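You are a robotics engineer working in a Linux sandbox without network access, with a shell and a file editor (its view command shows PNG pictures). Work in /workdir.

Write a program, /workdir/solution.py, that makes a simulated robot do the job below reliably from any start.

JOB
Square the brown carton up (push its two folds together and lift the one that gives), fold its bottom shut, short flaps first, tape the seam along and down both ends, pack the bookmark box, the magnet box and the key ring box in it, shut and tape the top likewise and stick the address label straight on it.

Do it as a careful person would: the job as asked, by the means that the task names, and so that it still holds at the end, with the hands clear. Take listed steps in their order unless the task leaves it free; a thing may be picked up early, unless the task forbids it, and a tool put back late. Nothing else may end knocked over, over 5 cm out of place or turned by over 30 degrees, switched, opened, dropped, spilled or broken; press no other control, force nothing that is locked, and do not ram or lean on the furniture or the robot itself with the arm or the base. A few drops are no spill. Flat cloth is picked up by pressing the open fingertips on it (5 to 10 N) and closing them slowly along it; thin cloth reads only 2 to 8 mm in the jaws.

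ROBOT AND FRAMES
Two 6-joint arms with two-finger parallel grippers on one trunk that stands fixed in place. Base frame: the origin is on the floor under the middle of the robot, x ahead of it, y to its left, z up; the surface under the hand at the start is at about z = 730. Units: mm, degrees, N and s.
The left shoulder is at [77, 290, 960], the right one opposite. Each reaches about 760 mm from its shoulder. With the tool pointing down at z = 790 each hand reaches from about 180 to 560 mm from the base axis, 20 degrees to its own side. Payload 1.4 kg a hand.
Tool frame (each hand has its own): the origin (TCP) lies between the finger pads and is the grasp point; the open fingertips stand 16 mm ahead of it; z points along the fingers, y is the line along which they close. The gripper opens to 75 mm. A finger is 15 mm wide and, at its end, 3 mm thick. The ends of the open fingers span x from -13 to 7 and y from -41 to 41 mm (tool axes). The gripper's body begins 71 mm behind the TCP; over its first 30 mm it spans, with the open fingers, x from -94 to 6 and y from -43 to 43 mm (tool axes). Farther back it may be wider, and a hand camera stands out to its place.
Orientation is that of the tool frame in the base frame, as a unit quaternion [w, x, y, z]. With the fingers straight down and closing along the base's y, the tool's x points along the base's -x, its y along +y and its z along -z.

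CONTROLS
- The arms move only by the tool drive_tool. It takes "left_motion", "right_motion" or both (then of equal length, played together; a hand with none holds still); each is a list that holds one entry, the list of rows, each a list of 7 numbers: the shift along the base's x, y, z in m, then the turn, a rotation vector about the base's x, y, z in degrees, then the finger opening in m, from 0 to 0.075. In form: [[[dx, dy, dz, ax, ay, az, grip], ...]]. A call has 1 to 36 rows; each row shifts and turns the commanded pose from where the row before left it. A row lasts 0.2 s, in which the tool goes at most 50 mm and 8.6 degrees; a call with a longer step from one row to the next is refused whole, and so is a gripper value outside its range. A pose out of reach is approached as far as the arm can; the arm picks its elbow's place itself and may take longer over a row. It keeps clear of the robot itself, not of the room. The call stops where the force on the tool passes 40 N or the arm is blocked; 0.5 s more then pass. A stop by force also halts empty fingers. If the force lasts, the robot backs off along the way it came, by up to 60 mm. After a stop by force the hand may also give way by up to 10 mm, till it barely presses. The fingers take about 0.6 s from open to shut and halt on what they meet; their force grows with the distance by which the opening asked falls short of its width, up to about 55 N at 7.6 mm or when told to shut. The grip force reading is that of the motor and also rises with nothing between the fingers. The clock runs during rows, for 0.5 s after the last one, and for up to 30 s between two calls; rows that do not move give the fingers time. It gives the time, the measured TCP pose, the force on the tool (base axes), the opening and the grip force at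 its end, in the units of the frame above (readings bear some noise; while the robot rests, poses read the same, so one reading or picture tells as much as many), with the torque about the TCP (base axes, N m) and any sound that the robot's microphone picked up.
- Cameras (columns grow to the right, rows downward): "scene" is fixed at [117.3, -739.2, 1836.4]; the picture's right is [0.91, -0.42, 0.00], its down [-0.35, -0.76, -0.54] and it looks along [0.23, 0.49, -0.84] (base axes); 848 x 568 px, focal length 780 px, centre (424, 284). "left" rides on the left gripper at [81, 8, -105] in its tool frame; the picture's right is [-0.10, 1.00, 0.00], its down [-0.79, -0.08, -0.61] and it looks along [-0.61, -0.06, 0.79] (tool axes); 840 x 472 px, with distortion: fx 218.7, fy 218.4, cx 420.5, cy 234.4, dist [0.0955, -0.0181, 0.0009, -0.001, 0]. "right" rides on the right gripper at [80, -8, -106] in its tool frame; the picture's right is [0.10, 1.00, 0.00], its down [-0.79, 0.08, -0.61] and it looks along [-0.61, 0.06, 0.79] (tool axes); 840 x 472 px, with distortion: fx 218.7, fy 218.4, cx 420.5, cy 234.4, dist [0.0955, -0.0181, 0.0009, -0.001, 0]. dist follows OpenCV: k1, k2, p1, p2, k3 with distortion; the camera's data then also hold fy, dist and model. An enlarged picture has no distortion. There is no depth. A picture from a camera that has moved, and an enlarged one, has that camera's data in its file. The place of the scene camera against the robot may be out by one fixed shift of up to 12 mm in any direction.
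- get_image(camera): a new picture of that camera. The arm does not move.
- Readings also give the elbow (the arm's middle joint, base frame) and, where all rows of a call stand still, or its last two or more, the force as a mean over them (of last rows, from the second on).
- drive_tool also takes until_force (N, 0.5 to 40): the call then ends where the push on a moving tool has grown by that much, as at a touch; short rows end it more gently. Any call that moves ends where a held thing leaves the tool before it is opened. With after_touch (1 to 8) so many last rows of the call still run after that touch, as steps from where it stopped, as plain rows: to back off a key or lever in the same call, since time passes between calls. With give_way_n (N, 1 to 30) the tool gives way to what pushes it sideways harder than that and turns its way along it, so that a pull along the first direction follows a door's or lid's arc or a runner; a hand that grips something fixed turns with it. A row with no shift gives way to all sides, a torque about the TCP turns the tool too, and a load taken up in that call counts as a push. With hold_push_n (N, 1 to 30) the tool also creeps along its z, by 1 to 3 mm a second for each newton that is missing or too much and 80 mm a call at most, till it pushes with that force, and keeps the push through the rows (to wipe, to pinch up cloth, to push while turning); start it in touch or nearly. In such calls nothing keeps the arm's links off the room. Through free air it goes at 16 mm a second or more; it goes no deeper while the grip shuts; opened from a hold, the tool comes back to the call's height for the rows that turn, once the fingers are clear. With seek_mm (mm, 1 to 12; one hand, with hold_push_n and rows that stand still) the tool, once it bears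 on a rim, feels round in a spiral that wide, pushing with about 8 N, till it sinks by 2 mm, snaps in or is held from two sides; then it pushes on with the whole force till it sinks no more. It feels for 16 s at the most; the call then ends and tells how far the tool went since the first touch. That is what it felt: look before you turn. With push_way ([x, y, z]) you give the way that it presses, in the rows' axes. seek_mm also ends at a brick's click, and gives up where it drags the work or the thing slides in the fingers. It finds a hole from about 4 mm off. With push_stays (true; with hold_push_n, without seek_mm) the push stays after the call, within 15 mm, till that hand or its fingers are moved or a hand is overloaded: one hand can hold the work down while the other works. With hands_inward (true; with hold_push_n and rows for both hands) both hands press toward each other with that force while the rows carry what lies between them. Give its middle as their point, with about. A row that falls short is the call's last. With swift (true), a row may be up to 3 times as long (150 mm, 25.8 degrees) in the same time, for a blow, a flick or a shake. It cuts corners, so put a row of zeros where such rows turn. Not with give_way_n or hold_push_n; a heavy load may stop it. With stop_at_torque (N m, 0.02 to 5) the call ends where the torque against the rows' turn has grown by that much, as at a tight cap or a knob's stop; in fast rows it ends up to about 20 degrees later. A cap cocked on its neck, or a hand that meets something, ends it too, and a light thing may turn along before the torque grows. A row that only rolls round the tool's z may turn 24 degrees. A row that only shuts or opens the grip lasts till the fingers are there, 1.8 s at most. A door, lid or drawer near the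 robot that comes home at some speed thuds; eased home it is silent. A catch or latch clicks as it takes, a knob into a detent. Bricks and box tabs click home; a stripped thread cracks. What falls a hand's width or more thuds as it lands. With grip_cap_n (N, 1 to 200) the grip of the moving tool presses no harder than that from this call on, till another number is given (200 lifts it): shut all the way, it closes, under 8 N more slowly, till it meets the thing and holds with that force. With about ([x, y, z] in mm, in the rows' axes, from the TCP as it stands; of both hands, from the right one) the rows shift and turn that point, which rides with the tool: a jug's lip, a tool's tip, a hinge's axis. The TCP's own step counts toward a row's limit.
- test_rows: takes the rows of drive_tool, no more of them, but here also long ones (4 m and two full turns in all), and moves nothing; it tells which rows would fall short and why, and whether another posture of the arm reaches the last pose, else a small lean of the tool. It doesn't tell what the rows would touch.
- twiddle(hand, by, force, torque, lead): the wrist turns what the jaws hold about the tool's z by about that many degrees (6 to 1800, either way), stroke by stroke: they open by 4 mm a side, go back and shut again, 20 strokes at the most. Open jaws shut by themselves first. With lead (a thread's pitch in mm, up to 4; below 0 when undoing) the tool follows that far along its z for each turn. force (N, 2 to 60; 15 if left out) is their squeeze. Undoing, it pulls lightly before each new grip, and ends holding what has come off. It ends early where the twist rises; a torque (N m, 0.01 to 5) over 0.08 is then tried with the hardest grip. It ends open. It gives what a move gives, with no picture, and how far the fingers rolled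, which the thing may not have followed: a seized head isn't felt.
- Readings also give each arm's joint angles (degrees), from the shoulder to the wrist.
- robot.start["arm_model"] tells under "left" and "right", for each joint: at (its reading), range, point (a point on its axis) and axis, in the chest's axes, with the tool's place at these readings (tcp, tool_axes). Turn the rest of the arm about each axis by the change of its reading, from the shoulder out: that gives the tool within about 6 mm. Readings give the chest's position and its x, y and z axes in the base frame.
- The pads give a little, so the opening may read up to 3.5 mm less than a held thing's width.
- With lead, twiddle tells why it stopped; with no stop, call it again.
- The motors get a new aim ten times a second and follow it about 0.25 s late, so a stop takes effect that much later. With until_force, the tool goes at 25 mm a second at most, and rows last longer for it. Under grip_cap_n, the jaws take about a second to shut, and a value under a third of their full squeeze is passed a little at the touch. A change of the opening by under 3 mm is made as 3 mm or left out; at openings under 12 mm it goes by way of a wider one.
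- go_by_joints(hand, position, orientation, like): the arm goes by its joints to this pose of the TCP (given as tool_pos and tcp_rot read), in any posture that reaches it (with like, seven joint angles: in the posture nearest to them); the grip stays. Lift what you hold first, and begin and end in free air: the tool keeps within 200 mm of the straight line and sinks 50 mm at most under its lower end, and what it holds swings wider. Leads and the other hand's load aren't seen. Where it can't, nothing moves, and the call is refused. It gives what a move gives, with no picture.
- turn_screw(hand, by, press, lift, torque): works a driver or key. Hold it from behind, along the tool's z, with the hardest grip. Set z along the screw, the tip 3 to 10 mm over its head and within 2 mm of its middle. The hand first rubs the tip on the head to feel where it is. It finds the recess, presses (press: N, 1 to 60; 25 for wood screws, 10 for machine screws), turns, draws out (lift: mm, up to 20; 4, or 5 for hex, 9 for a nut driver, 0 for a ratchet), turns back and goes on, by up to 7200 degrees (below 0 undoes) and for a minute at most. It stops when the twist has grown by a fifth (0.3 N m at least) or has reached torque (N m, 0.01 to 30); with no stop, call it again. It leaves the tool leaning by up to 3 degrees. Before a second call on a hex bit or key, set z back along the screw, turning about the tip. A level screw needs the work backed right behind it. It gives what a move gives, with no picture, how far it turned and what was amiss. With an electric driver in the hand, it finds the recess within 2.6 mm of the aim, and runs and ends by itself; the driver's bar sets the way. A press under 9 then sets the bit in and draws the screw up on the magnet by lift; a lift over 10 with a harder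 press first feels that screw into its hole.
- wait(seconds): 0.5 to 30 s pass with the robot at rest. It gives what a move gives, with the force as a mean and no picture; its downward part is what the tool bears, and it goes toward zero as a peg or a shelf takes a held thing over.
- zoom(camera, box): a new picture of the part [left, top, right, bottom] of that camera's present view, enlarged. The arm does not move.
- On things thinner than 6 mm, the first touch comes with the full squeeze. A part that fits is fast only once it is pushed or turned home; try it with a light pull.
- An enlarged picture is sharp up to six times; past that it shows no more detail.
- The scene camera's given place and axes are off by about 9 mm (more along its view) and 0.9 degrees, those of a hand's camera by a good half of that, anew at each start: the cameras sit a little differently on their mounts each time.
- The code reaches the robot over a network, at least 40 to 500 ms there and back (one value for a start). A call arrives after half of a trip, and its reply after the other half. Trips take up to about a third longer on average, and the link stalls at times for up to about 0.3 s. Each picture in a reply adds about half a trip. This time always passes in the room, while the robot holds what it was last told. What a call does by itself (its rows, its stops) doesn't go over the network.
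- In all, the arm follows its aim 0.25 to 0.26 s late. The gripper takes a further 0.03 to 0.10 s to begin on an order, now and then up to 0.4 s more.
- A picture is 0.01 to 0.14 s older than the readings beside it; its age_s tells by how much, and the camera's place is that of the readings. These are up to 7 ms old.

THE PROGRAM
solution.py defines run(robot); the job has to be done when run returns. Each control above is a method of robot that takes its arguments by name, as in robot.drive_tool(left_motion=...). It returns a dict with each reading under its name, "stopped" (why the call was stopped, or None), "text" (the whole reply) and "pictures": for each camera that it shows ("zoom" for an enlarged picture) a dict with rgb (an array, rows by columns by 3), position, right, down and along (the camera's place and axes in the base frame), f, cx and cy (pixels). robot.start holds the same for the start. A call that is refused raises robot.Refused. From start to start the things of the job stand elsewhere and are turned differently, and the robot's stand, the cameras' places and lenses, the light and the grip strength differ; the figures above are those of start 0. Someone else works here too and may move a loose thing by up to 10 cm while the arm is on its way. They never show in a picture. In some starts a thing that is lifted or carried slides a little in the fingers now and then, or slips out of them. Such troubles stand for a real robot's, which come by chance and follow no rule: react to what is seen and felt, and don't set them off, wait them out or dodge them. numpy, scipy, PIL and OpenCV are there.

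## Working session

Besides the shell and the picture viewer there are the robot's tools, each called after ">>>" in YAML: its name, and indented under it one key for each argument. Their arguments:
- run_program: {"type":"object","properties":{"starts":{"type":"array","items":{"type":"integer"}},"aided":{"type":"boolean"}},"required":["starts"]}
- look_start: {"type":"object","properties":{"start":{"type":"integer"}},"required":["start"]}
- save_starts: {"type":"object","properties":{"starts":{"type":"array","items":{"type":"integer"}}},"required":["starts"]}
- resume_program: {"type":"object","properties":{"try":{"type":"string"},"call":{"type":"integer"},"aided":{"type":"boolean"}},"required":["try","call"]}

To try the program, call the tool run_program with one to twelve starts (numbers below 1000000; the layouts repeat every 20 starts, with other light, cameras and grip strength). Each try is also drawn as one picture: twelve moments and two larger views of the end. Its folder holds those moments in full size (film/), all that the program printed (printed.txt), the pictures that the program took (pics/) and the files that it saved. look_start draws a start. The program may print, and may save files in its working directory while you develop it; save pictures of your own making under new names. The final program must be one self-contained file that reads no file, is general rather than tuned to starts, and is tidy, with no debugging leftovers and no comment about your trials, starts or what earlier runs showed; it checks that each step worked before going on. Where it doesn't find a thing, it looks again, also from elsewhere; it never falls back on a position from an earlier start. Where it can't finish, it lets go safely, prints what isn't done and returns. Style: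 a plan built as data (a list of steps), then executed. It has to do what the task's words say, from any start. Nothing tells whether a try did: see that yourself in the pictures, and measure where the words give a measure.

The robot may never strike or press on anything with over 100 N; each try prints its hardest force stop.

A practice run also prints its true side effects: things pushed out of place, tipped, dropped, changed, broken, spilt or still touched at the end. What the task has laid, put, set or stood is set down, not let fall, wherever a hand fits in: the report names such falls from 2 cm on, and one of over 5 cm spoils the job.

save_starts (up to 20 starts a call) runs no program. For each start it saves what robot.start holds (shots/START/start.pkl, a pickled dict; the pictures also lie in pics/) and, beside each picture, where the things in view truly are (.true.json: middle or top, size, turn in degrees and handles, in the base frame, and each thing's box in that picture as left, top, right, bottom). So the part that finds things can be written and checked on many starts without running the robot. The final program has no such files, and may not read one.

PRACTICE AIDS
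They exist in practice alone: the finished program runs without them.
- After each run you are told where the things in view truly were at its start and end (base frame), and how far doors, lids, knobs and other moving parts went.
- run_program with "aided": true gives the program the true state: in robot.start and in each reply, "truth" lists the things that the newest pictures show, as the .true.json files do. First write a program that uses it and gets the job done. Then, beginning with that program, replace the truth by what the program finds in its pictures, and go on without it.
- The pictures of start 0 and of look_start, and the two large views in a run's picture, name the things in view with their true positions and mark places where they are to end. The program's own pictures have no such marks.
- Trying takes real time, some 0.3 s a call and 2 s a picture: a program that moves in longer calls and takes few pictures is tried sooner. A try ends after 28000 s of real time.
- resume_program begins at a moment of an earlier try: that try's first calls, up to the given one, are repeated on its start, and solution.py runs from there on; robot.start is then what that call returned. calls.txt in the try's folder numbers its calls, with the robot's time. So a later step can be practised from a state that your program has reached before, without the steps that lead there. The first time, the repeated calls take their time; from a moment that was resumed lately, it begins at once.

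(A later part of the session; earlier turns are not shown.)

```bash
cd /workdir/dev; cat >> c7.py <<'E'
def lock(b,ga=60):
    c,Q=upright(b); RA=Q@tool(0,15); pa=c+Q@[-35,0,47]-RA@TIP
    def B(phi,back=0,g=0):
        M=Q@Ry(-phi); R=M@tool(-90,ga); return (c+Q@[81.7,78,51]+M@[0,0,56]-back*R[:,2],R,g)
    travel(b,right=(pa+[0,0,115],RA,75),left=B(0,60,50)); b.go(dict(right=(pa+[0,0,35],),left=B(0,0,50)),dict(right=(pa+[0,0,-4],),v=10),tag='hold')
    b.look('right'); b.go(dict(left=B(0)),tag='pinch')
    b.go(*[dict(left=B(f)) for f in(10,20,30,42)],w=5,tag='42')
    b.go(dict(right=(pa+Q@[-10,0,115],)),tag='A out')
    b.go(*[dict(left=B(f)) for f in(50,60,70,80)],w=5,tag='80'); b.look()
    b.go(*[dict(left=B(f)) for f in(70,60,50)],dict(left=B(50,0,25)),lax=True); b.go(dict(left=B(50,60,25)),tag='free')
def near(b):
    c,Q=upright(b); R={h:Q@Ry(-18)@tool(-90*k,40) for h,k in SIDE.items()}
    def pt(h,phi,lift,u,r=60):
        n=Q[:,0]*SIDE[h]; co,si=cs(phi); return (c+n*(81.7-r*si+lift*co)+V(0,0,51+r*co+lift*si)+Q[:,1]*u-R[h]@TIP,R[h],0)
    travel(b,left=pt('left',50,50,25),right=pt('right',0,45,-25)); b.go(dict(left=pt('left',50,15,25)),dict(left=pt('left',70,3,25),v=8),dict(left=pt('left',88,3,25),v=8),tag='far down')
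    touch(b,'left',16,4); shift(b,'left',[0,0,-2],tag='anchor')
    for a,e in((0,30),(30,60),(60,88)):
        b.go(*[dict(right=pt('right',f,3,-25)) for f in np.linspace(a,e,4)[1:]],v=8,tag=f'fold{e}')
    touch(b,'right',16,4); b.show('both'); b.look(); b.go({h:(b.cmd[h][0]+[0,0,90],) for h in H},tag='off')
E
cat > t20.py <<'E'
def run(robot):
    b=Bot(robot); b.look('left');b.look(); b.show('start'); b.go({h:(b.cmd[h][0]+[0,0,60],) for h in H})
    lock(b); b.look('left'); b.look('right'); near(b); travel(b,**PARK); b.look(); b.show('x')
E
./mk c1.py c3.py c4.py c5.py c6.py c7.py t20.py;  ./dry 033_start7 -1
```

```text
dry ok
```

>>> resume_program:
  try: "032_start7"
  call: 78
  aided: true

```text
start 7: the program ran to its end; ended at 173 s after 27 calls; force stops 0; side effects: none; picture: runs/035_start7/film.png
truly, at the start (base frame, mm): brown carton middle [443.0, -89.0, 732.0], turned -87.0 degrees; bookmark box middle [459.0, 279.0, 742.0], turned 51.0 degrees; brown carton inside top [399.0, -92.0, 813.0], turned -87.0 degrees; magnet box middle [523.0, 127.0, 746.0], turned 24.0 degrees; key ring box middle [373.0, 126.0, 744.0], turned -145.0 degrees; address label middle [695.0, 114.0, 805.0], turned -94.0 degrees; brown carton left bottom flap middle [354.0, -64.0, 738.0], turned to 0.0 degrees (shut 90.0, open 0.0); brown carton front bottom flap middle [352.0, -94.0, 732.0], turned to 0.0 degrees (shut 90.0, open 0.0); brown carton left wall middle [441.0, -59.0, 738.0], turned to 2.0 degrees (shut 90.0, open 0.0); brown carton back bottom flap middle [361.0, -254.0, 741.0], turned to 0.0 degrees (shut 90.0, open 0.0); brown carton right bottom flap middle [367.0, -284.0, 735.0], turned to -0.0 degrees (shut 90.0, open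 0.0); brown carton back wall middle [452.0, -249.0, 741.0], turned to 178.0 degrees (shut 90.0, open 0.0); brown carton left top flap middle [529.0, -54.0, 738.0], turned to 0.0 degrees (shut 90.0, open 0.0); brown carton front top flap middle [534.0, -84.0, 732.0], turned to 0.0 degrees (shut 90.0, open 0.0); brown carton right wall middle [454.0, -279.0, 735.0], turned to 2.0 degrees (shut 90.0, open 0.0); chipboard gift tag middle [170.0, 690.0, 761.0], turned 6.0 degrees
truly, at the end (base frame, mm): brown carton middle [269.0, -110.0, 860.0], turned -76.0 degrees; bookmark box middle [459.0, 279.0, 742.0], turned 51.0 degrees; brown carton inside top [348.0, -90.0, 905.0], turned -76.0 degrees; magnet box middle [523.0, 127.0, 746.0], turned 24.0 degrees; address label middle [695.0, 114.0, 805.0], turned -94.0 degrees; teal tape gun middle [439.0, -498.0, 759.0], turned 3.0 degrees; brown carton left wall middle [321.0, 15.0, 861.0], turned to 87.6 degrees (shut 90.0, open 0.0); brown carton right wall middle [377.0, -201.0, 861.0], turned to 87.6 degrees (shut 90.0, open 0.0); chipboard gift tag middle [170.0, 690.0, 761.0], turned 6.0 degrees; chipboard gift tag middle [340.0, 690.0, 761.0], turned -7.0 degrees; brown carton right bottom flap middle [368.0, -162.0, 908.0], turned to 88.7 degrees (shut 90.0, open 0.0); brown carton front bottom flap middle [258.0, -113.0, 950.0], turned to -15.0 degrees (shut 90.0, open 0.0); brown carton left bottom flap middle [329.0, -24.0, 913.0], turned to 82.0 degrees (shut 90.0, open 0.0)
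truly, parts that move: brown carton left bottom flap turns from 90 (shut) to 0 (open) degrees: 0 at the start, 0 to 87.5 on the way, 82 at the end; brown carton front bottom flap turns from 90 (shut) to 0 (open) degrees: 0 at the start, -34.8 to 0 on the way, -15 at the end; brown carton left wall turns from 90 (shut) to 0 (open) degrees: 2 at the start, 2 to 87.6 on the way, 87.6 at the end; brown carton back bottom flap turns from 90 (shut) to 0 (open) degrees: 0 at the start, -1.5 to 68.3 on the way, 33.7 at the end; brown carton right bottom flap turns from 90 (shut) to 0 (open) degrees: -0 at the start, -0 to 96.1 on the way, 88.7 at the end; brown carton back wall turns from 90 (shut) to 0 (open) degrees: 178 at the start, 92.4 to 178 on the way, 92.4 at the end; brown carton left top flap turns from 90 (shut) to 0 (open) degrees: 0 at the start, 0 to 0 on the way, -0 at the end; brown carton front top flap turns from 90 (shut) to 0 (open) degrees: 0 at the start, -41.8 to 0.1 on the way, -13.8 at the end
```

```bash
cd /workdir; dev/L 200; python3 dev/mont.py - pics 3 0.55 -6:
```

```text
#2 start t=130 L[ 381.5  -17.2 1021.9] F[-1.3  0.6 -1.2] g50 R[ 393.5 -138.8 1025. ] F[-1.2  0.8 -1.6] g50 in[382, -77, 906] y-86 w88 b:72,73,-1,-2 t:-0,0,0,1
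#5 hold t=138 L[458.4   3.2 969.5] F[-1.   0.4  0. ] g50 R[344.1 -86.2 921.8] F[ 0.  -0.8  2.2] g75 in[382, -76, 906] y-86 w88 b:84,95,-1,-2 t:-0,0,0,1
#7 pinch t=139 L[459.5   3.5 968.9] F[-2.8  0.5  0.2] g2 in[382, -76, 906] y-86 w88 b:85,96,-1,0 t:-0,0,0,1
#8 42 t=142 L[422.9  -0.1 955.5] F[ 0.6 -1.   1.7] g2 in[383, -75, 906] y-86 w88 b:84,96,-1,41 t:-0,0,-0,1
#9 A out t=143 R[ 337.6  -84.8 1040. ] F[-0.3 -1.5 -1.3] g75 in[383, -75, 906] y-86 w88 b:84,96,-1,41 t:-0,0,-0,1
#10 80 t=146 L[407.8  -2.3 949.1] F[ 0.4  1.7 10.4] g4 in[391, -76, 918] y-87 w88 b:88,96,-35,68 t:-0,0,-41,1
#13 free t=149 L[391.8  51.3 967.9] F[ 1.  -0.3  0.4] g24 in[376, -67, 905] y-80 w88 b:82,88,-15,34 t:-0,0,-13,1
#17 far down t=156 L[397.4 -38.  941.2] F[-1.   0.6  8.6] g0 in[341, -89, 906] y-78 w88 b:84,89,-17,43 t:-0,0,-11,1
  >> None 18 stopped in row 4 (left hand): F
#19 anchor t=158 L[404.4 -42.4 943.9] F[1.  1.3 2.8] g0 in[345, -91, 905] y-80 w88 b:84,89,-16,44 t:-0,0,-14,1
#20 fold30 t=161 R[ 326.4 -112.8  979. ] F[-1.6 -0.4 -0.9] g0 in[345, -91, 905] y-80 w88 b:84,89,-15,44 t:-0,0,-14,1
#21 fold60 t=163 R[ 350.  -108.9  958.9] F[-1.5  1.2  0. ] g0 in[345, -91, 905] y-80 w88 b:84,89,-15,44 t:-0,0,-14,1
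#22 fold88 t=165 R[ 358.8 -103.9  933.9] F[-1.8 -3.4  3. ] g0 in[346, -90, 906] y-79 w88 b:84,89,-15,45 t:-0,0,-14,2
  >> None 23 stopped in row 3 (right hand): F
#23 both t=166 L[406.3 -38.  942.5] F[0.6 1.4 1.1] g0 R[361.3 -99.7 933.7] F[ 0.4 -0.1  0.5] g0 in[349, -90, 906] y-79 w88 b:84,89,-15,45 t:-0,0,-14,4
#25 off t=168 L[ 405.2  -37.8 1031.5] F[-0.4  0.6 -0.9] g0 R[ 358.7 -100.6 1023.1] F[-0.9 -0.7 -0.5] g0 in[348, -90, 905] y-76 w88 b:82,89,-15,34 t:-0,0,-14,1
#27 x t=173 L[ 251.2  383.7 1040.5] F[0.8 0.6 1.1] g0 R[ 170.5 -543.4 1018.9] F[ 0.2  0.  -0.3] g0 in[348, -90, 905] y-76 w88 b:82,89,-15,34 t:-0,0,-14,1
/workdir/runs/035_start7 6 (1398, 624)
```

View /workdir/w/a.png

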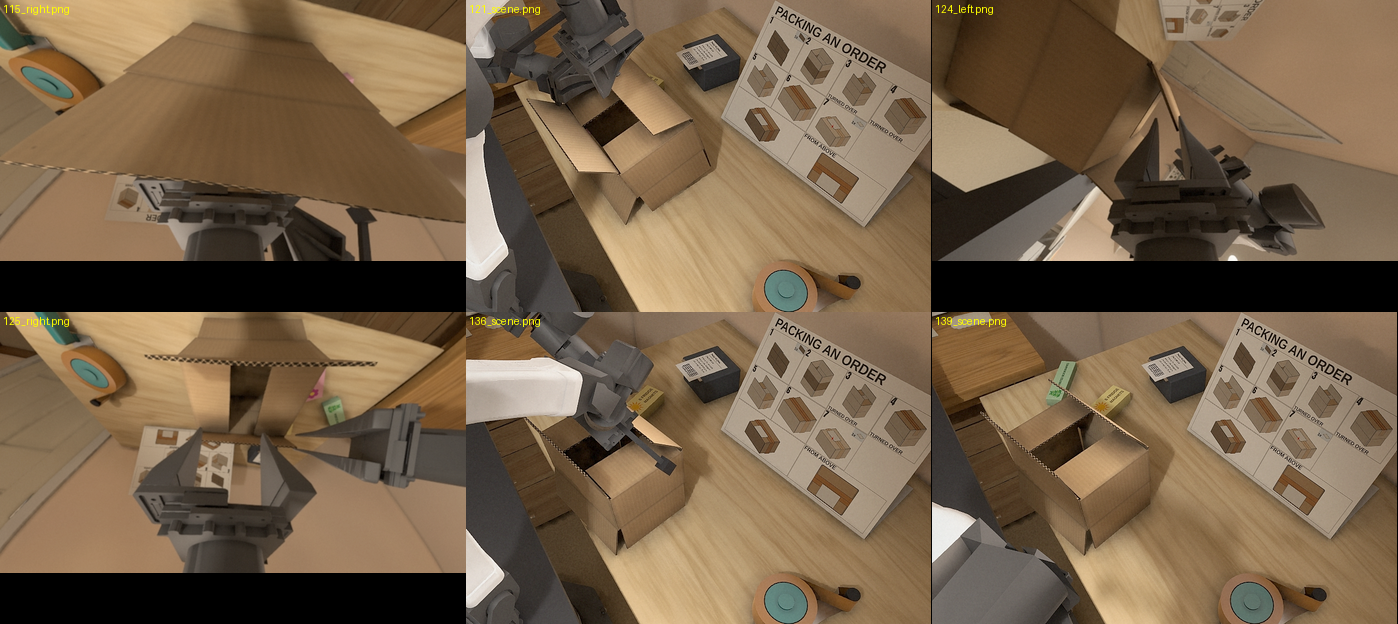

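```bash
cd /workdir/dev; python3 - <<'E'
s=open('c7.py').read()
s=s[:s.index('def lock')]+'''def crease(b,k,hold,ga=80):
    c,Q=upright(b); RA=Q@tool(0,15); pa=c+Q@[-35,0,47]-RA@TIP
    def B(phi,back=0,g=0):
        M=Q@Ry(-k*phi); R=M@tool(-90,ga); return (c+Q@[k*81.7,90,51]+M@[0,0,60]-back*R[:,2],R,g)
    if hold:
        travel(b,right=(pa+[0,0,115],RA,75),left=B(0,70,50)); b.go(dict(right=(pa+[0,0,35],),left=B(0,0,50)),dict(right=(pa+[0,0,-5],),v=10),tag='hold')
    else: b.go(dict(left=B(0,70,50))); b.go(dict(left=B(0,0,50)))
    b.go(dict(left=B(0)),tag='pinch')
    b.go(*[dict(left=B(f)) for f in(10,20,30,42)],w=5,tag='42')
    if hold: b.go(dict(right=(pa+Q@[-10,0,115],)),tag='A out')
    b.go(*[dict(left=B(f)) for f in(50,60,70,80,86)],w=5,tag='80')
    b.go(*[dict(left=B(f)) for f in(70,60,45)],dict(left=B(45,0,25)),lax=True); b.go(dict(left=B(45,70,25)),tag='free')
def hold(b,u=75):
    c,Q=upright(b); R=Q@tool(-90,45); p=c+Q@[0,u,53]-R@TIP
    b.go(dict(left=(b.cmd['left'][0]+[0,0,70],))); travel(b,left=(p+[0,0,85],R,75)); b.look('left')
    b.go(dict(left=(p+[0,0,14],)),v=10,tag='press'); touch(b,'left',24,5); b.show('held')
'''
open('c7.py','w').write(s)
E
cat > t20.py <<'E'
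def run(robot):
    b=Bot(robot); b.look('left');b.look(); b.show('start'); b.go({h:(b.cmd[h][0]+[0,0,60],) for h in H})
    crease(b,1,True); travel(b,right=PARK['right']); b.look(); crease(b,-1,False); b.look(); hold(b); b.look(); b.show('x')
E
./mk c1.py c3.py c4.py c5.py c6.py c7.py t20.py;  ./dry 033_start7 -1
```

```text
DRY FAIL RuntimeError('unreachable 80 left 2 (9, (array([ 28.5,  36.8, 147.7, -93.5,  41.8, -86.8]), np.float64(-5.454296183414826))) [398.1   8.6 916.2]') [36, 370, 362, 87]
```

```bash
cd /workdir/dev; python3 - <<'E'
s=open('c7.py').read()
s=s[:s.index('def crease')]+'''def longs(b,ga=65):
    c,Q=upright(b); RA=Q@tool(0,15); pa=c+Q@[-35,0,47]-RA@TIP
    def B(phi,back=0,g=0):
        M=Q@Ry(-phi); R=M@tool(-90,ga); return (c+Q@[81.7,86,51]+M@[0,0,58]-back*R[:,2],R,g)
    def on(k,phi,lift,u,r=55): co,si=cs(phi); return c+Q@[k*(81.7-r*si+lift*co),u,51+r*co+lift*si]
    travel(b,right=(pa+[0,0,115],RA,75),left=B(0,70,50)); b.go(dict(right=(pa+[0,0,35],),left=B(0,0,50)),dict(right=(pa+[0,0,-5],),v=10),tag='hold')
    b.go(dict(left=B(0)),tag='pinch')
    b.go(*[dict(left=B(f)) for f in(10,20,30,42)],w=5,tag='42')
    RP=Q@tool(60,28); A=lambda phi,lift:(on(1,phi,lift,-45)-RP@TIP,RP,0)
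    b.go(dict(right=(pa+Q@[-10,0,95],)),dict(left=B(55),right=(on(1,0,-60,-45,95)-RP@TIP,RP,0)),dict(right=A(55,45)),dict(right=A(55,3),v=10),tag='A on')
    b.go(dict(left=B(55,0,14)),lax=True); b.go(dict(left=B(55,70,14)),tag='B off')
    b.go(dict(right=A(68,3)),dict(right=A(80,3)),v=8,tag='far down'); touch(b,'right',24,5); shift(b,'right',[0,0,-1.5],tag='anchor')
    RN=Q@Ry(-8)@tool(-90,42); N=lambda phi,lift,up=0:(on(-1,phi,lift,70)+Q@[27,0,up]-RN@TIP,RN,54)
    travel(b,left=N(0,25,75)); b.go(dict(left=N(0,25)))
    for a,e in((0,30),(30,60),(60,82)): b.go(*[dict(left=N(f,3)) for f in np.linspace(a,e,4)[1:]],v=8,tag=f'near{e}')
    touch(b,'left',24,5); shift(b,'left',[0,0,-3]); shift(b,'right',[0,0,50],tag='held'); b.show('held')
'''
open('c7.py','w').write(s)
E
cat > t20.py <<'E'
def run(robot):
    b=Bot(robot); b.look('left');b.look(); b.show('start'); b.go({h:(b.cmd[h][0]+[0,0,60],) for h in H})
    longs(b); travel(b,right=PARK['right']); b.look(); b.show('x')
E
./mk c1.py c3.py c4.py c5.py c6.py c7.py t20.py;  ./dry 033_start7 -1
```

```text
dry ok
```

>>> resume_program:
  try: "032_start7"
  call: 78
  aided: true

```text
start 7: the program ran to its end; ended at 169 s after 23 calls; force stops 0; side effects: order carton left bottom is still touched; picture: runs/036_start7/film.png
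truly, at the start (base frame, mm): brown carton middle [443.0, -89.0, 732.0], turned -87.0 degrees; bookmark box middle [459.0, 279.0, 742.0], turned 51.0 degrees; brown carton inside top [399.0, -92.0, 813.0], turned -87.0 degrees; magnet box middle [523.0, 127.0, 746.0], turned 24.0 degrees; key ring box middle [373.0, 126.0, 744.0], turned -145.0 degrees; address label middle [695.0, 114.0, 805.0], turned -94.0 degrees; brown carton left bottom flap middle [354.0, -64.0, 738.0], turned to 0.0 degrees (shut 90.0, open 0.0); brown carton front bottom flap middle [352.0, -94.0, 732.0], turned to 0.0 degrees (shut 90.0, open 0.0); brown carton left wall middle [441.0, -59.0, 738.0], turned to 2.0 degrees (shut 90.0, open 0.0); brown carton back bottom flap middle [361.0, -254.0, 741.0], turned to 0.0 degrees (shut 90.0, open 0.0); brown carton right bottom flap middle [367.0, -284.0, 735.0], turned to -0.0 degrees (shut 90.0, open 0.0); brown carton back wall middle [452.0, -249.0, 741.0], turned to 178.0 degrees (shut 90.0, open 0.0); brown carton left top flap middle [529.0, -54.0, 738.0], turned to 0.0 degrees (shut 90.0, open 0.0); brown carton front top flap middle [534.0, -84.0, 732.0], turned to 0.0 degrees (shut 90.0, open 0.0); brown carton right wall middle [454.0, -279.0, 735.0], turned to 2.0 degrees (shut 90.0, open 0.0); chipboard gift tag middle [170.0, 690.0, 761.0], turned 6.0 degrees
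truly, at the end (base frame, mm): brown carton middle [280.0, 7.0, 861.0], turned -95.0 degrees; bookmark box middle [459.0, 279.0, 742.0], turned 51.0 degrees; brown carton inside top [361.0, 0.0, 906.0], turned -95.0 degrees; magnet box middle [523.0, 127.0, 746.0], turned 24.0 degrees; address label middle [695.0, 114.0, 805.0], turned -94.0 degrees; brown carton left bottom flap middle [366.0, 69.0, 917.0], turned to 78.1 degrees (shut 90.0, open 0.0); brown carton back bottom flap middle [427.0, -12.0, 950.0], turned to 21.3 degrees (shut 90.0, open 0.0); brown carton right bottom flap middle [356.0, -74.0, 910.0], turned to 88.1 degrees (shut 90.0, open 0.0); brown carton back wall middle [442.0, -14.0, 861.0], turned to 92.4 degrees (shut 90.0, open 0.0); brown carton front bottom flap middle [279.0, 7.0, 953.0], turned to -1.2 degrees (shut 90.0, open 0.0); brown carton left wall middle [371.0, 108.0, 861.0], turned to 87.6 degrees (shut 90.0, open 0.0); brown carton right wall middle [351.0, -115.0, 861.0], turned to 87.6 degrees (shut 90.0, open 0.0); brown carton back top flap middle [442.0, -14.0, 770.0], turned to 0.2 degrees (shut 90.0, open 0.0); brown carton front top flap middle [281.0, 7.0, 770.0], turned to 1.3 degrees (shut 90.0, open 0.0); brown carton left top flap middle [371.0, 108.0, 774.0], turned to 0.2 degrees (shut 90.0, open 0.0); brown carton right top flap middle [351.0, -114.0, 774.0], turned to 0.4 degrees (shut 90.0, open 0.0)
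truly, parts that move: brown carton left bottom flap turns from 90 (shut) to 0 (open) degrees: 0 at the start, 0 to 85.8 on the way, 78.1 at the end; brown carton front bottom flap turns from 90 (shut) to 0 (open) degrees: 0 at the start, -1.2 to 0 on the way, -1.2 at the end; brown carton left wall turns from 90 (shut) to 0 (open) degrees: 2 at the start, 2 to 87.7 on the way, 87.6 at the end; brown carton back bottom flap turns from 90 (shut) to 0 (open) degrees: 0 at the start, -1.5 to 54 on the way, 21.3 at the end; brown carton right bottom flap turns from 90 (shut) to 0 (open) degrees: -0 at the start, -0 to 96.2 on the way, 88.1 at the end; brown carton back wall turns from 90 (shut) to 0 (open) degrees: 178 at the start, 92.3 to 178 on the way, 92.4 at the end; brown carton left top flap turns from 90 (shut) to 0 (open) degrees: 0 at the start, 0 to 0.2 on the way, 0.2 at the end; brown carton front top flap turns from 90 (shut) to 0 (open) degrees: 0 at the start, 0 to 2.5 on the way, 1.3 at the end
```

```bash
cd /workdir; dev/L 200; python3 dev/mont.py - pics 1 0.8 -1:
```

```text
#2 start t=130 L[ 381.5  -17.2 1021.9] F[-1.3  0.6 -1.2] g50 R[ 393.5 -138.8 1025. ] F[-1.2  0.8 -1.6] g50 in[382, -77, 906] y-86 w88 b:72,73,-1,-2 t:-0,0,0,1
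#5 hold t=138 L[458.2  11.  970.6] F[-1.5  0.4 -0.2] g50 R[344.6 -86.2 921.3] F[ 0.5 -0.4  2.8] g75 in[382, -76, 906] y-86 w88 b:86,96,-1,-2 t:-0,0,0,1
#6 pinch t=139 L[458.3  10.1 970.7] F[-0.7  0.6 -0.5] g2 in[382, -76, 906] y-86 w88 b:86,96,-1,0 t:-0,0,0,1
#7 42 t=141 L[420.6   8.1 956.6] F[ 0.6 -1.1  3.1] g2 in[382, -75, 906] y-86 w88 b:84,96,-1,41 t:-0,0,0,2
#8 A on t=146 L[409.6   6.6 947.1] F[ 0.1 -0.4  1.9] g2 R[ 427.1 -125.8  963.4] F[ 2.  -0.1  2.1] g0 in[379, -76, 907] y-87 w88 b:86,89,-1,54 t:-0,0,1,2
#10 B off t=148 L[380.9  68.2 962.3] F[ 0.9 -1.5 -1.4] g14 in[343, -24, 910] y-81 w88 b:83,88,-1,36 t:0,0,2,0
#11 far down t=150 R[ 419.6 -130.   942.8] F[ 3.2 -1.2  1.9] g0 in[337, -21, 907] y-82 w88 b:83,88,-1,37 t:0,0,2,0
  >> None 12 stopped in row 5 (right hand): F
#13 anchor t=152 R[ 421.8 -130.5  933.1] F[-0.6 -1.2  0. ] g0 in[337, -20, 906] y-83 w88 b:83,88,-1,37 t:0,0,2,-0
#16 near30 t=158 L[341.2  -3.9 969.6] F[-0.8  0.4 -0.3] g54 in[334, -20, 906] y-82 w88 b:79,88,-1,25 t:0,0,2,0
#17 near60 t=160 L[361.8  -1.5 951.5] F[-0.9  0.5 -0.7] g54 in[353, -6, 906] y-92 w88 b:78,88,-1,24 t:0,0,1,0
#18 near82 t=161 L[370.  -1. 933.] F[-0.4 -0.8  0.1] g54 in[360, -2, 906] y-95 w88 b:78,88,-1,22 t:0,0,1,0
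#21 held t=165 R[ 421.9 -130.9  981.5] F[-0.2 -1.  -0.6] g0 in[361, 0, 906] y-95 w88 b:78,88,-1,21 t:0,0,1,0
#21 held t=165 L[371.2  -2.6 906.8] F[-0.4 -0.6  0.4] g54 R[ 421.9 -130.9  981.5] F[-0.2 -1.  -0.6] g0 in[361, 0, 906] y-95 w88 b:78,88,-1,21 t:0,0,1,0
#23 x t=169 L[371.2  -2.6 906.8] F[ 0.6 -0.8  1.1] g54 R[ 168.2 -542.1 1021.2] F[-0.9  1.2 -0.1] g0 in[361, 0, 906] y-95 w88 b:78,88,-1,21 t:0,0,1,0
/workdir/runs/036_start7 1 (678, 454)
```

View /workdir/w/a.png

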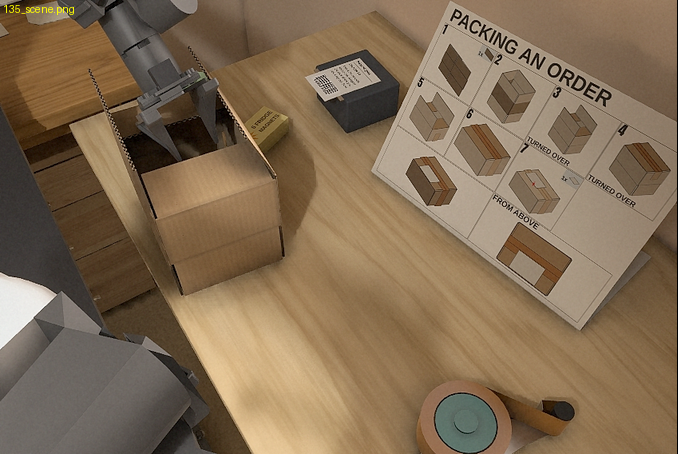

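```bash
cd /workdir/dev; python3 - <<'E'
s=open('c7.py').read()
s=s.replace("dict(left=B(55),right=","dict(left=B(54)),dict(left=B(66),right=").replace("dict(right=A(55,45)),dict(right=A(55,3),v=10)","dict(right=A(66,45)),dict(right=A(66,0),v=10)")
s=s.replace("b.go(dict(left=B(55,0,14)),lax=True); b.go(dict(left=B(55,70,14)),tag='B off')","b.go(dict(left=B(62,0,32)),lax=True,tag='open'); b.go(dict(left=B(62,70,32)),tag='B off')").replace("dict(right=A(68,3)),dict(right=A(80,3))","dict(right=A(80,3))")
open('c7.py','w').write(s)
E
./mk c1.py c3.py c4.py c5.py c6.py c7.py t20.py;  ./dry 033_start7 -1
```

```text
dry ok
```

>>> resume_program:
  try: "032_start7"
  call: 78
  aided: true

```text
start 7: the program ran to its end; ended at 169 s after 23 calls; force stops 0; side effects: order carton front bottom is still touched; picture: runs/037_start7/film.png
truly, at the start (base frame, mm): brown carton middle [443.0, -89.0, 732.0], turned -87.0 degrees; bookmark box middle [459.0, 279.0, 742.0], turned 51.0 degrees; brown carton inside top [399.0, -92.0, 813.0], turned -87.0 degrees; magnet box middle [523.0, 127.0, 746.0], turned 24.0 degrees; key ring box middle [373.0, 126.0, 744.0], turned -145.0 degrees; address label middle [695.0, 114.0, 805.0], turned -94.0 degrees; brown carton left bottom flap middle [354.0, -64.0, 738.0], turned to 0.0 degrees (shut 90.0, open 0.0); brown carton front bottom flap middle [352.0, -94.0, 732.0], turned to 0.0 degrees (shut 90.0, open 0.0); brown carton left wall middle [441.0, -59.0, 738.0], turned to 2.0 degrees (shut 90.0, open 0.0); brown carton back bottom flap middle [361.0, -254.0, 741.0], turned to 0.0 degrees (shut 90.0, open 0.0); brown carton right bottom flap middle [367.0, -284.0, 735.0], turned to -0.0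 degrees (shut 90.0, open 0.0); brown carton back wall middle [452.0, -249.0, 741.0], turned to 178.0 degrees (shut 90.0, open 0.0); brown carton left top flap middle [529.0, -54.0, 738.0], turned to 0.0 degrees (shut 90.0, open 0.0); brown carton front top flap middle [534.0, -84.0, 732.0], turned to 0.0 degrees (shut 90.0, open 0.0); brown carton right wall middle [454.0, -279.0, 735.0], turned to 2.0 degrees (shut 90.0, open 0.0); chipboard gift tag middle [170.0, 690.0, 761.0], turned 6.0 degrees
truly, at the end (base frame, mm): brown carton middle [337.0, -69.0, 861.0], turned -98.0 degrees; bookmark box middle [459.0, 279.0, 742.0], turned 51.0 degrees; brown carton inside top [418.0, -80.0, 906.0], turned -98.0 degrees; key ring box middle [373.0, 126.0, 744.0], turned -145.0 degrees; address label middle [695.0, 114.0, 805.0], turned -94.0 degrees; brown carton left bottom flap middle [429.0, -7.0, 909.0], turned to 88.8 degrees (shut 90.0, open 0.0); brown carton front bottom flap middle [339.0, -69.0, 953.0], turned to 3.1 degrees (shut 90.0, open 0.0); brown carton left wall middle [433.0, 34.0, 861.0], turned to 92.2 degrees (shut 90.0, open 0.0); brown carton back bottom flap middle [469.0, -81.0, 938.0], turned to 50.1 degrees (shut 90.0, open 0.0); brown carton right bottom flap middle [407.0, -147.0, 911.0], turned to 86.3 degrees (shut 90.0, open 0.0); brown carton back wall middle [499.0, -85.0, 861.0], turned to 87.8 degrees (shut 90.0, open 0.0); brown carton left top flap middle [433.0, 34.0, 774.0], turned to -0.0 degrees (shut 90.0, open 0.0); brown carton front top flap middle [336.0, -69.0, 770.0], turned to -1.4 degrees (shut 90.0, open 0.0); brown carton right wall middle [403.0, -188.0, 861.0], turned to 92.2 degrees (shut 90.0, open 0.0);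 brown carton back top flap middle [497.0, -85.0, 770.0], turned to 3.1 degrees (shut 90.0, open 0.0); brown carton right top flap middle [403.0, -187.0, 774.0], turned to 0.4 degrees (shut 90.0, open 0.0)
truly, parts that move: brown carton left bottom flap turns from 90 (shut) to 0 (open) degrees: 0 at the start, 0 to 89.6 on the way, 88.8 at the end; brown carton front bottom flap turns from 90 (shut) to 0 (open) degrees: 0 at the start, -4.5 to 3.9 on the way, 3.1 at the end; brown carton left wall turns from 90 (shut) to 0 (open) degrees: 2 at the start, 2 to 92.3 on the way, 92.2 at the end; brown carton back bottom flap turns from 90 (shut) to 0 (open) degrees: 0 at the start, -1.5 to 88.8 on the way, 50.1 at the end; brown carton right bottom flap turns from 90 (shut) to 0 (open) degrees: -0 at the start, -0 to 97 on the way, 86.3 at the end; brown carton back wall turns from 90 (shut) to 0 (open) degrees: 178 at the start, 87.7 to 178 on the way, 87.8 at the end; brown carton left top flap turns from 90 (shut) to 0 (open) degrees: 0 at the start, 0 to 0 on the way, -0 at the end; brown carton front top flap turns from 90 (shut) to 0 (open) degrees: 0 at the start, -5.3 to 2.1 on the way, -1.4 at the end
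```

```bash
cd /workdir; dev/L 200
```

```text
#2 start t=130 L[ 381.5  -17.2 1021.9] F[-1.3  0.6 -1.2] g50 R[ 393.5 -138.8 1025. ] F[-1.2  0.8 -1.6] g50 in[382, -77, 906] y-86 w88 b:72,73,-1,-2 t:-0,0,0,1
#5 hold t=138 L[458.5  10.8 971. ] F[-0.5  0.2  0.3] g50 R[344.5 -86.3 921.6] F[ 0.4 -0.7  2.4] g75 in[382, -77, 906] y-86 w88 b:85,96,-1,-2 t:-0,0,0,1
#6 pinch t=139 L[458.4  10.2 970.2] F[1.1 0.4 0. ] g2 in[382, -76, 906] y-86 w88 b:85,96,-1,0 t:-0,0,0,1
#7 42 t=141 L[420.2   8.2 956.5] F[ 2.  -0.8  1.3] g2 in[382, -76, 906] y-86 w88 b:84,97,-1,41 t:-0,0,0,1
#8 A on t=147 L[403.9   6.3 936.5] F[0.  0.4 2.1] g2 R[ 419.4 -127.1  954.9] F[ 1.7 -0.8  8.5] g0 in[378, -77, 906] y-87 w88 b:87,89,-4,65 t:-0,0,2,1
#9 open t=148 L[407.6   8.1 939.8] F[ 0.6 -0.9 -0.5] g32 in[375, -76, 906] y-85 w88 b:87,89,-2,64 t:-0,0,2,0
#10 B off t=149 L[377.2  69.5 953.4] F[ 1.1 -0.8 -1.2] g32 in[374, -76, 906] y-85 w88 b:87,89,-2,64 t:-0,0,2,0
#11 far down t=150 R[ 416.2 -126.1  945.1] F[1.3 0.7 7.3] g0 in[375, -76, 906] y-85 w88 b:88,89,-2,78 t:-0,0,2,1
  >> None 12 stopped in row 5 (right hand): F
#13 anchor t=153 R[ 418.6 -126.   936.8] F[-2.5 -0.8  3.6] g0 in[379, -76, 906] y-85 w88 b:90,90,-2,88 t:-0,0,-1,3
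#16 near30 t=159 L[338.3  -4.3 973.8] F[-3.4  1.2  0.1] g54 in[391, -79, 906] y-92 w92 b:90,89,2,86 t:-0,0,-1,3
#17 near60 t=161 L[354.4  -0.9 954.9] F[-3.3  0.5  1.3] g54 in[401, -78, 906] y-97 w92 b:90,89,4,86 t:-0,0,-1,2
#18 near82 t=162 L[364.8  -3.5 944.2] F[-3.4  6.  14.1] g54 in[411, -79, 906] y-99 w92 b:90,89,4,85 t:-0,0,-5,7
  >> None 19 stopped in row 3 (left hand): F
#21 held t=165 R[ 430.7 -123.2  988.8] F[-0.8  0.2 -0.2] g0 in[417, -80, 906] y-98 w92 b:89,86,3,50 t:-0,0,-1,3
#21 held t=165 L[366.8  -5.7 945.4] F[-0.5  2.3  7.8] g54 R[ 430.7 -123.2  988.8] F[-0.8  0.2 -0.2] g0 in[417, -80, 906] y-98 w92 b:89,86,3,50 t:-0,0,-1,3
#23 x t=169 L[366.9  -5.8 945.4] F[0.5 2.3 7.7] g54 R[ 180.3 -539.3 1025.8] F[ 0.5 -1.   0.8] g0 in[418, -80, 906] y-98 w92 b:89,86,3,50 t:-0,0,-1,3
```

```bash
cd /workdir/dev; cat >> lib.py <<'E'
def press(b,h,f,n=8,way=(0,0,-1)):
    b.go({h:(),'n':n},hold_push_n=f,push_way=list(map(float,way)),push_stays=True,tag='press',lax=True); b.sync(h)
E
python3 - <<'E'
s=open('c7.py').read()
s=s.replace("on(1,phi,lift,-45)","on(1,phi,lift,18)").replace("on(1,0,-60,-45,95)","on(1,0,-60,0,105)").replace("touch(b,'right',24,5); shift(b,'right',[0,0,-1.5],tag='anchor')","press(b,'right',11)")
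s=s.replace("touch(b,'left',24,5); shift(b,'left',[0,0,-3]); shift(b,'right',[0,0,50],tag='held')","shift(b,'left',[0,0,-6]); shift(b,'right',[0,0,50]); press(b,'left',14)")
open('c7.py','w').write(s)
E
./mk c1.py c3.py c4.py c5.py c6.py c7.py t20.py;  ./dry 033_start7 -1
```

```text
dry ok
```

>>> resume_program:
  try: "032_start7"
  call: 78
  aided: true

```text
start 7: the program ran to its end; ended at 170 s after 22 calls; force stops 0; side effects: order carton left bottom is still touched; order carton back bottom is still touched; picture: runs/038_start7/film.png
truly, at the start (base frame, mm): brown carton middle [443.0, -89.0, 732.0], turned -87.0 degrees; bookmark box middle [459.0, 279.0, 742.0], turned 51.0 degrees; brown carton inside top [399.0, -92.0, 813.0], turned -87.0 degrees; magnet box middle [523.0, 127.0, 746.0], turned 24.0 degrees; key ring box middle [373.0, 126.0, 744.0], turned -145.0 degrees; address label middle [695.0, 114.0, 805.0], turned -94.0 degrees; brown carton left bottom flap middle [354.0, -64.0, 738.0], turned to 0.0 degrees (shut 90.0, open 0.0); brown carton front bottom flap middle [352.0, -94.0, 732.0], turned to 0.0 degrees (shut 90.0, open 0.0); brown carton left wall middle [441.0, -59.0, 738.0], turned to 2.0 degrees (shut 90.0, open 0.0); brown carton back bottom flap middle [361.0, -254.0, 741.0], turned to 0.0 degrees (shut 90.0, open 0.0); brown carton right bottom flap middle [367.0, -284.0, 735.0], turned to -0.0 degrees (shut 90.0, open 0.0); brown carton back wall middle [452.0, -249.0, 741.0], turned to 178.0 degrees (shut 90.0, open 0.0); brown carton left top flap middle [529.0, -54.0, 738.0], turned to 0.0 degrees (shut 90.0, open 0.0); brown carton front top flap middle [534.0, -84.0, 732.0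], turned to 0.0 degrees (shut 90.0, open 0.0); brown carton right wall middle [454.0, -279.0, 735.0], turned to 2.0 degrees (shut 90.0, open 0.0); chipboard gift tag middle [170.0, 690.0, 761.0], turned 6.0 degrees
truly, at the end (base frame, mm): brown carton middle [273.0, -33.0, 861.0], turned -110.0 degrees; bookmark box middle [459.0, 279.0, 742.0], turned 51.0 degrees; brown carton inside top [350.0, -60.0, 906.0], turned -110.0 degrees; magnet box middle [523.0, 127.0, 746.0], turned 24.0 degrees; address label middle [695.0, 114.0, 805.0], turned -94.0 degrees; brown carton left bottom flap middle [375.0, 9.0, 894.0], turned to 111.2 degrees (shut 90.0, open 0.0); brown carton left wall middle [388.0, 45.0, 861.0], turned to 89.7 degrees (shut 90.0, open 0.0); brown carton back bottom flap middle [410.0, -82.0, 948.0], turned to 27.5 degrees (shut 90.0, open 0.0); brown carton back wall middle [427.0, -88.0, 861.0], turned to 90.3 degrees (shut 90.0, open 0.0); brown carton front bottom flap middle [273.0, -32.0, 953.0], turned to -1.3 degrees (shut 90.0, open 0.0); brown carton right bottom flap middle [327.0, -128.0, 912.0], turned to 84.8 degrees (shut 90.0, open 0.0); brown carton left top flap middle [388.0, 45.0, 774.0], turned to -0.6 degrees (shut 90.0, open 0.0); brown carton back top flap middle [426.0, -88.0, 770.0], turned to 1.8 degrees (shut 90.0, open 0.0); brown carton front top flap middle [274.0, -33.0, 770.0], turned to 1.3 degrees (shut 90.0, open 0.0); brown carton right wall middle [313.0, -166.0, 861.0], turned to 89.7 degrees (shut 90.0, open 0.0); brown carton right top flap middle [313.0, -166.0, 774.0], turned to 0.4 degrees (shut 90.0, open 0.0)
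truly, parts that move: brown carton left bottom flap turns from 90 (shut) to 0 (open) degrees: 0 at the start, 0 to 111.2 on the way, 111.2 at the end; brown carton front bottom flap turns from 90 (shut) to 0 (open) degrees: 0 at the start, -6.4 to 0 on the way, -1.3 at the end; brown carton left wall turns from 90 (shut) to 0 (open) degrees: 2 at the start, 2 to 89.8 on the way, 89.7 at the end; brown carton back bottom flap turns from 90 (shut) to 0 (open) degrees: 0 at the start, -1.5 to 65.2 on the way, 27.5 at the end; brown carton right bottom flap turns from 90 (shut) to 0 (open) degrees: -0 at the start, -0 to 96.3 on the way, 84.8 at the end; brown carton back wall turns from 90 (shut) to 0 (open) degrees: 178 at the start, 90.2 to 178 on the way, 90.3 at the end; brown carton left top flap turns from 90 (shut) to 0 (open) degrees: 0 at the start, -0.6 to 0 on the way, -0.6 at the end; brown carton front top flap turns from 90 (shut) to 0 (open) degrees: 0 at the start, 0 to 2.2 on the way, 1.3 at the end
```

```bash
cd /workdir; dev/L 200 | tail -14
```

```text
#5 hold t=138 L[457.6  10.9 970.6] F[-1.2  0.4 -0.1] g50 R[344.3 -86.  920.9] F[ 0.4 -0.7  2.4] g75 in[382, -76, 906] y-86 w88 b:86,96,-1,-2 t:-0,0,0,1
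#6 pinch t=139 L[458.9  11.  970.6] F[-1.5  0.9 -0.5] g2 in[382, -76, 906] y-86 w88 b:86,96,-1,0 t:-0,0,0,1
#7 42 t=141 L[420.    8.4 956.8] F[ 2.3 -0.6  1.2] g2 in[382, -75, 906] y-86 w88 b:84,96,-1,41 t:-0,0,0,2
#8 A on t=147 L[404.7   7.2 936.7] F[-1.  -0.3  3.8] g2 R[415.2 -63.  955.8] F[ 1.3 -0.3  6.2] g0 in[379, -76, 906] y-87 w88 b:87,89,-5,65 t:-0,0,2,1
#9 open t=148 L[407.7   7.6 941.3] F[ 0.9 -1.2 -0.3] g32 in[348, -78, 906] y-85 w88 b:83,89,-1,39 t:-0,0,2,-0
#10 B off t=149 L[376.2  69.6 954. ] F[ 1.  -0.8 -1.1] g32 in[343, -70, 906] y-83 w88 b:82,88,-1,34 t:-0,0,2,-0
#11 far down t=150 R[412.5 -63.  942.8] F[1.9 1.2 1.4] g0 in[335, -71, 906] y-82 w88 b:82,88,-1,34 t:-0,0,2,-0
#12 press t=153 R[415.3 -62.5 933.3] F[-1.3 -2.6 10.5] g0 in[335, -71, 908] y-82 w88 b:82,88,-1,33 t:-0,0,2,0
#15 near30 t=158 L[340.   -4.1 976. ] F[-2.1  1.1  1.1] g54 in[345, -70, 910] y-82 w88 b:83,88,-1,37 t:-0,0,2,4
#16 near60 t=160 L[357.7  -5.7 960. ] F[-5.2  1.3  5.5] g53 in[364, -64, 916] y-86 w88 b:85,89,-1,48 t:-0,0,1,6
#17 near82 t=162 L[368.4  -8.6 945.4] F[-6.7  2.2 13.2] g53 in[367, -63, 915] y-94 w89 b:89,88,-5,49 t:-0,0,1,12
#20 press t=166 L[372.7  -7.7 921.6] F[-4.6  0.9  5.6] g53 in[347, -60, 906] y-109 w90 b:98,85,-1,29 t:-1,0,1,1
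#20 held t=166 L[372.7  -7.7 921.6] F[-4.6  0.9  5.6] g53 R[415.3 -69.3 959. ] F[ 4.2 -1.  -3.5] g0 in[347, -60, 906] y-109 w90 b:98,85,-1,29 t:-1,0,1,1
#22 x t=170 L[374.6  -6.4 904.9] F[-0.4 -0.2  2.6] g54 R[ 162.2 -544.2  998.5] F[ 0.6 -1.3  0.5] g0 in[350, -60, 906] y-110 w90 b:111,85,-1,28 t:-1,0,1,2
```

```bash
cd /workdir/dev; python3 - <<'E'
s=open('c7.py').read()
s=s[:s.index('def longs')]+'''def longs(b,ga=76):
    c,Q=upright(b); RA=Q@tool(0,15); pa=c+Q@[-35,0,47]-RA@TIP
    def B(phi,back=0,g=0):
        M=Q@Ry(-phi); R=M@tool(-90,ga); return (c+Q@[81.7,86,51]+M@[0,0,58]-back*R[:,2],R,g)
    def on(k,phi,lift,u,r=55): co,si=cs(phi); return c+Q@[k*(81.7-r*si+lift*co),u,51+r*co+lift*si]
    travel(b,right=(pa+[0,0,115],RA,75),left=B(0,70,50)); b.go(dict(right=(pa+[0,0,35],),left=B(0,0,50)),dict(right=(pa+[0,0,-5],),v=10),tag='hold')
    b.go(dict(left=B(0)),tag='pinch')
    b.go(*[dict(left=B(f)) for f in(10,20,30,42)],w=5,tag='42')
    RP=Q@tool(65,30); A=lambda phi,lift,up=0:(on(-1,phi,lift,10,60)-RP@TIP+[0,0,up],RP,0)
    b.go(dict(right=(pa+Q@[-10,0,110],)),dict(left=B(54)),dict(left=B(64),right=A(0,30,45)),dict(right=A(0,30)),tag='A beside')
    b.go(*[dict(right=A(f,-4)) for f in(0,15,30)],v=8,tag='near30'); b.go(*[dict(right=A(f,-4)) for f in(40,50)],v=8,tag='near50')
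    b.go(dict(left=B(52),right=A(62,0)),dict(left=B(40),right=A(72,2)),dict(left=B(32),right=A(82,3)),v=8,tag='near82'); press(b,'right',11)
    b.go(dict(left=B(32,0,34)),lax=True,tag='open'); b.go(dict(left=B(32,70,34)),tag='B off')
    RN=Q@Ry(-8)@tool(-90,42); N=lambda phi,lift,up=0:(on(1,phi,lift,70)+Q@[-27,0,up]-RN@TIP,RN,54)
    travel(b,left=N(32,25,45)); b.go(dict(left=N(32,20)))
    for a,e in((32,60),(60,82)): b.go(*[dict(left=N(f,1)) for f in np.linspace(a,e,4)[1:]],v=8,tag=f'far{e}')
    shift(b,'left',[0,0,-6]); shift(b,'right',[0,0,50]); press(b,'left',14); b.show('held')
'''
open('c7.py','w').write(s)
E
./mk c1.py c3.py c4.py c5.py c6.py c7.py t20.py;  ./dry 033_start7 -1
```

```text
dry ok
```

>>> resume_program:
  try: "032_start7"
  call: 78
  aided: true

```text
start 7: the program ran to its end; ended at 171 s after 23 calls; force stops 0; side effects: order carton left bottom is still touched; order carton back bottom is still touched; order carton front bottom is still touched; picture: runs/039_start7/film.png
truly, at the start (base frame, mm): brown carton middle [443.0, -89.0, 732.0], turned -87.0 degrees; bookmark box middle [459.0, 279.0, 742.0], turned 51.0 degrees; brown carton inside top [399.0, -92.0, 813.0], turned -87.0 degrees; magnet box middle [523.0, 127.0, 746.0], turned 24.0 degrees; key ring box middle [373.0, 126.0, 744.0], turned -145.0 degrees; address label middle [695.0, 114.0, 805.0], turned -94.0 degrees; brown carton left bottom flap middle [354.0, -64.0, 738.0], turned to 0.0 degrees (shut 90.0, open 0.0); brown carton front bottom flap middle [352.0, -94.0, 732.0], turned to 0.0 degrees (shut 90.0, open 0.0); brown carton left wall middle [441.0, -59.0, 738.0], turned to 2.0 degrees (shut 90.0, open 0.0); brown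 carton back bottom flap middle [361.0, -254.0, 741.0], turned to 0.0 degrees (shut 90.0, open 0.0); brown carton right bottom flap middle [367.0, -284.0, 735.0], turned to -0.0 degrees (shut 90.0, open 0.0); brown carton back wall middle [452.0, -249.0, 741.0], turned to 178.0 degrees (shut 90.0, open 0.0); brown carton left top flap middle [529.0, -54.0, 738.0], turned to 0.0 degrees (shut 90.0, open 0.0); brown carton front top flap middle [534.0, -84.0, 732.0], turned to 0.0 degrees (shut 90.0, open 0.0); brown carton right wall middle [454.0, -279.0, 735.0], turned to 2.0 degrees (shut 90.0, open 0.0); chipboard gift tag middle [170.0, 690.0, 761.0], turned 6.0 degrees
truly, at the end (base frame, mm): brown carton middle [382.0, -85.0, 861.0], turned -43.0 degrees; bookmark box middle [459.0, 279.0, 742.0], turned 51.0 degrees; brown carton inside top [437.0, -25.0, 906.0], turned -43.0 degrees; address label middle [695.0, 114.0, 805.0], turned -94.0 degrees; brown carton left bottom flap middle [385.0, 23.0, 907.0], turned to 91.3 degrees (shut 90.0, open 0.0); brown carton front bottom flap middle [381.0, -86.0, 953.0], turned to -1.4 degrees (shut 90.0, open 0.0); brown carton left wall middle [355.0, 50.0, 861.0], turned to 89.7 degrees (shut 90.0, open 0.0); brown carton back bottom flap middle [477.0, 17.0, 945.0], turned to 36.3 degrees (shut 90.0, open 0.0); brown carton right bottom flap middle [490.0, -74.0, 911.0], turned to 86.0 degrees (shut 90.0, open 0.0); brown carton back wall middle [493.0, 34.0, 861.0], turned to 90.3 degrees (shut 90.0, open 0.0); brown carton left top flap middle [355.0, 50.0, 774.0], turned to 0.0 degrees (shut 90.0, open 0.0); brown carton front top flap middle [384.0, -83.0, 770.0], turned to 3.9 degrees (shut 90.0, open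 0.0); brown carton right wall middle [520.0, -101.0, 861.0], turned to 89.7 degrees (shut 90.0, open 0.0); brown carton right top flap middle [520.0, -101.0, 774.0], turned to 0.4 degrees (shut 90.0, open 0.0); teal tape gun middle [439.0, -498.0, 759.0], turned 3.0 degrees; label feeder middle [720.0, 112.0, 767.0], turned -94.0 degrees
truly, parts that move: brown carton left bottom flap turns from 90 (shut) to 0 (open) degrees: 0 at the start, 0 to 91.3 on the way, 91.3 at the end; brown carton front bottom flap turns from 90 (shut) to 0 (open) degrees: 0 at the start, -1.4 to 26.1 on the way, -1.4 at the end; brown carton left wall turns from 90 (shut) to 0 (open) degrees: 2 at the start, 2 to 89.7 on the way, 89.7 at the end; brown carton back bottom flap turns from 90 (shut) to 0 (open) degrees: 0 at the start, -1.5 to 63.7 on the way, 36.3 at the end; brown carton right bottom flap turns from 90 (shut) to 0 (open) degrees: -0 at the start, -0 to 96.1 on the way, 86 at the end; brown carton back wall turns from 90 (shut) to 0 (open) degrees: 178 at the start, 90.3 to 178 on the way, 90.3 at the end; brown carton left top flap turns from 90 (shut) to 0 (open) degrees: 0 at the start, 0 to 0 on the way, 0 at the end; brown carton front top flap turns from 90 (shut) to 0 (open) degrees: 0 at the start, -7 to 17.9 on the way, 3.9 at the end
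```

```bash
cd /workdir; dev/L 200 | tail -14
```

```text
#6 pinch t=139 L[458.6  11.  970.6] F[-1.6  1.  -0.5] g2 in[382, -76, 906] y-86 w88 b:85,96,-1,0 t:-0,0,0,1
#7 42 t=141 L[420.1   8.6 956.8] F[ 1.8 -0.7  1.4] g2 in[382, -76, 906] y-86 w88 b:84,96,-1,41 t:-0,0,0,1
#8 A beside t=146 L[406.1   6.7 938.9] F[-0.1  1.1  2. ] g2 R[267.3 -85.  986.2] F[0.6 0.2 0.7] g0 in[380, -76, 906] y-86 w88 b:87,89,-1,63 t:-0,0,0,1
#9 near30 t=148 R[316.6 -80.9 975.4] F[-5.6 -2.5  2.8] g0 in[394, -72, 906] y-83 w88 b:87,89,15,64 t:-0,0,-2,2
#10 near50 t=150 R[321.1 -80.1 961.5] F[-7.4 -1.3  5.2] g0 in[397, -72, 906] y-82 w88 b:87,89,21,64 t:-0,0,-3,2
#11 near82 t=152 L[443.9  17.4 962.8] F[6.5 2.6 0.3] g3 R[328.1 -80.6 938.7] F[-8.3 -1.6  9.6] g0 in[412, -70, 907] y-80 w88 b:87,88,26,36 t:-0,0,-7,2
#12 press t=154 R[327.4 -80.5 936.6] F[-7.9 -2.1 10.6] g0 in[412, -70, 907] y-80 w88 b:87,88,26,36 t:-0,0,-7,2
#13 open t=155 L[436.5  12.8 964. ] F[ 0.2  1.1 -0.4] g34 in[437, -66, 906] y-76 w89 b:85,88,21,42 t:0,0,-2,3
#14 B off t=156 L[416.7  76.  976.4] F[ 2.7  0.7 -1.4] g34 in[457, -18, 906] y-50 w89 b:84,87,12,36 t:0,0,-0,2
#17 far60 t=161 L[400.8  -5.9 969.3] F[ 3.4  5.3 11. ] g53 in[443, -30, 907] y-50 w89 b:84,86,22,32 t:0,0,9,1
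#18 far82 t=163 L[399.1  -8.3 955.2] F[ 2.1  7.7 16.5] g53 in[434, -37, 904] y-50 w90 b:84,85,26,31 t:0,0,18,1
#21 press t=167 L[382.8 -12.6 935.9] F[ 0.3  4.5 11.1] g54 in[435, -27, 906] y-43 w90 b:84,85,6,30 t:0,0,6,1
#21 held t=167 L[382.8 -12.6 935.9] F[ 0.3  4.5 11.1] g54 R[349.4 -95.  962.7] F[-0.1 -3.4 -8.2] g0 in[435, -27, 906] y-43 w90 b:84,85,6,30 t:0,0,6,1
#23 x t=171 L[383.1 -13.9 928.8] F[-3.7  1.2 13.4] g53 R[ 201.4 -538.9 1004.7] F[ 1.  -0.6  1.3] g0 in[437, -25, 906] y-43 w90 b:91,86,-1,36 t:0,0,4,3
```

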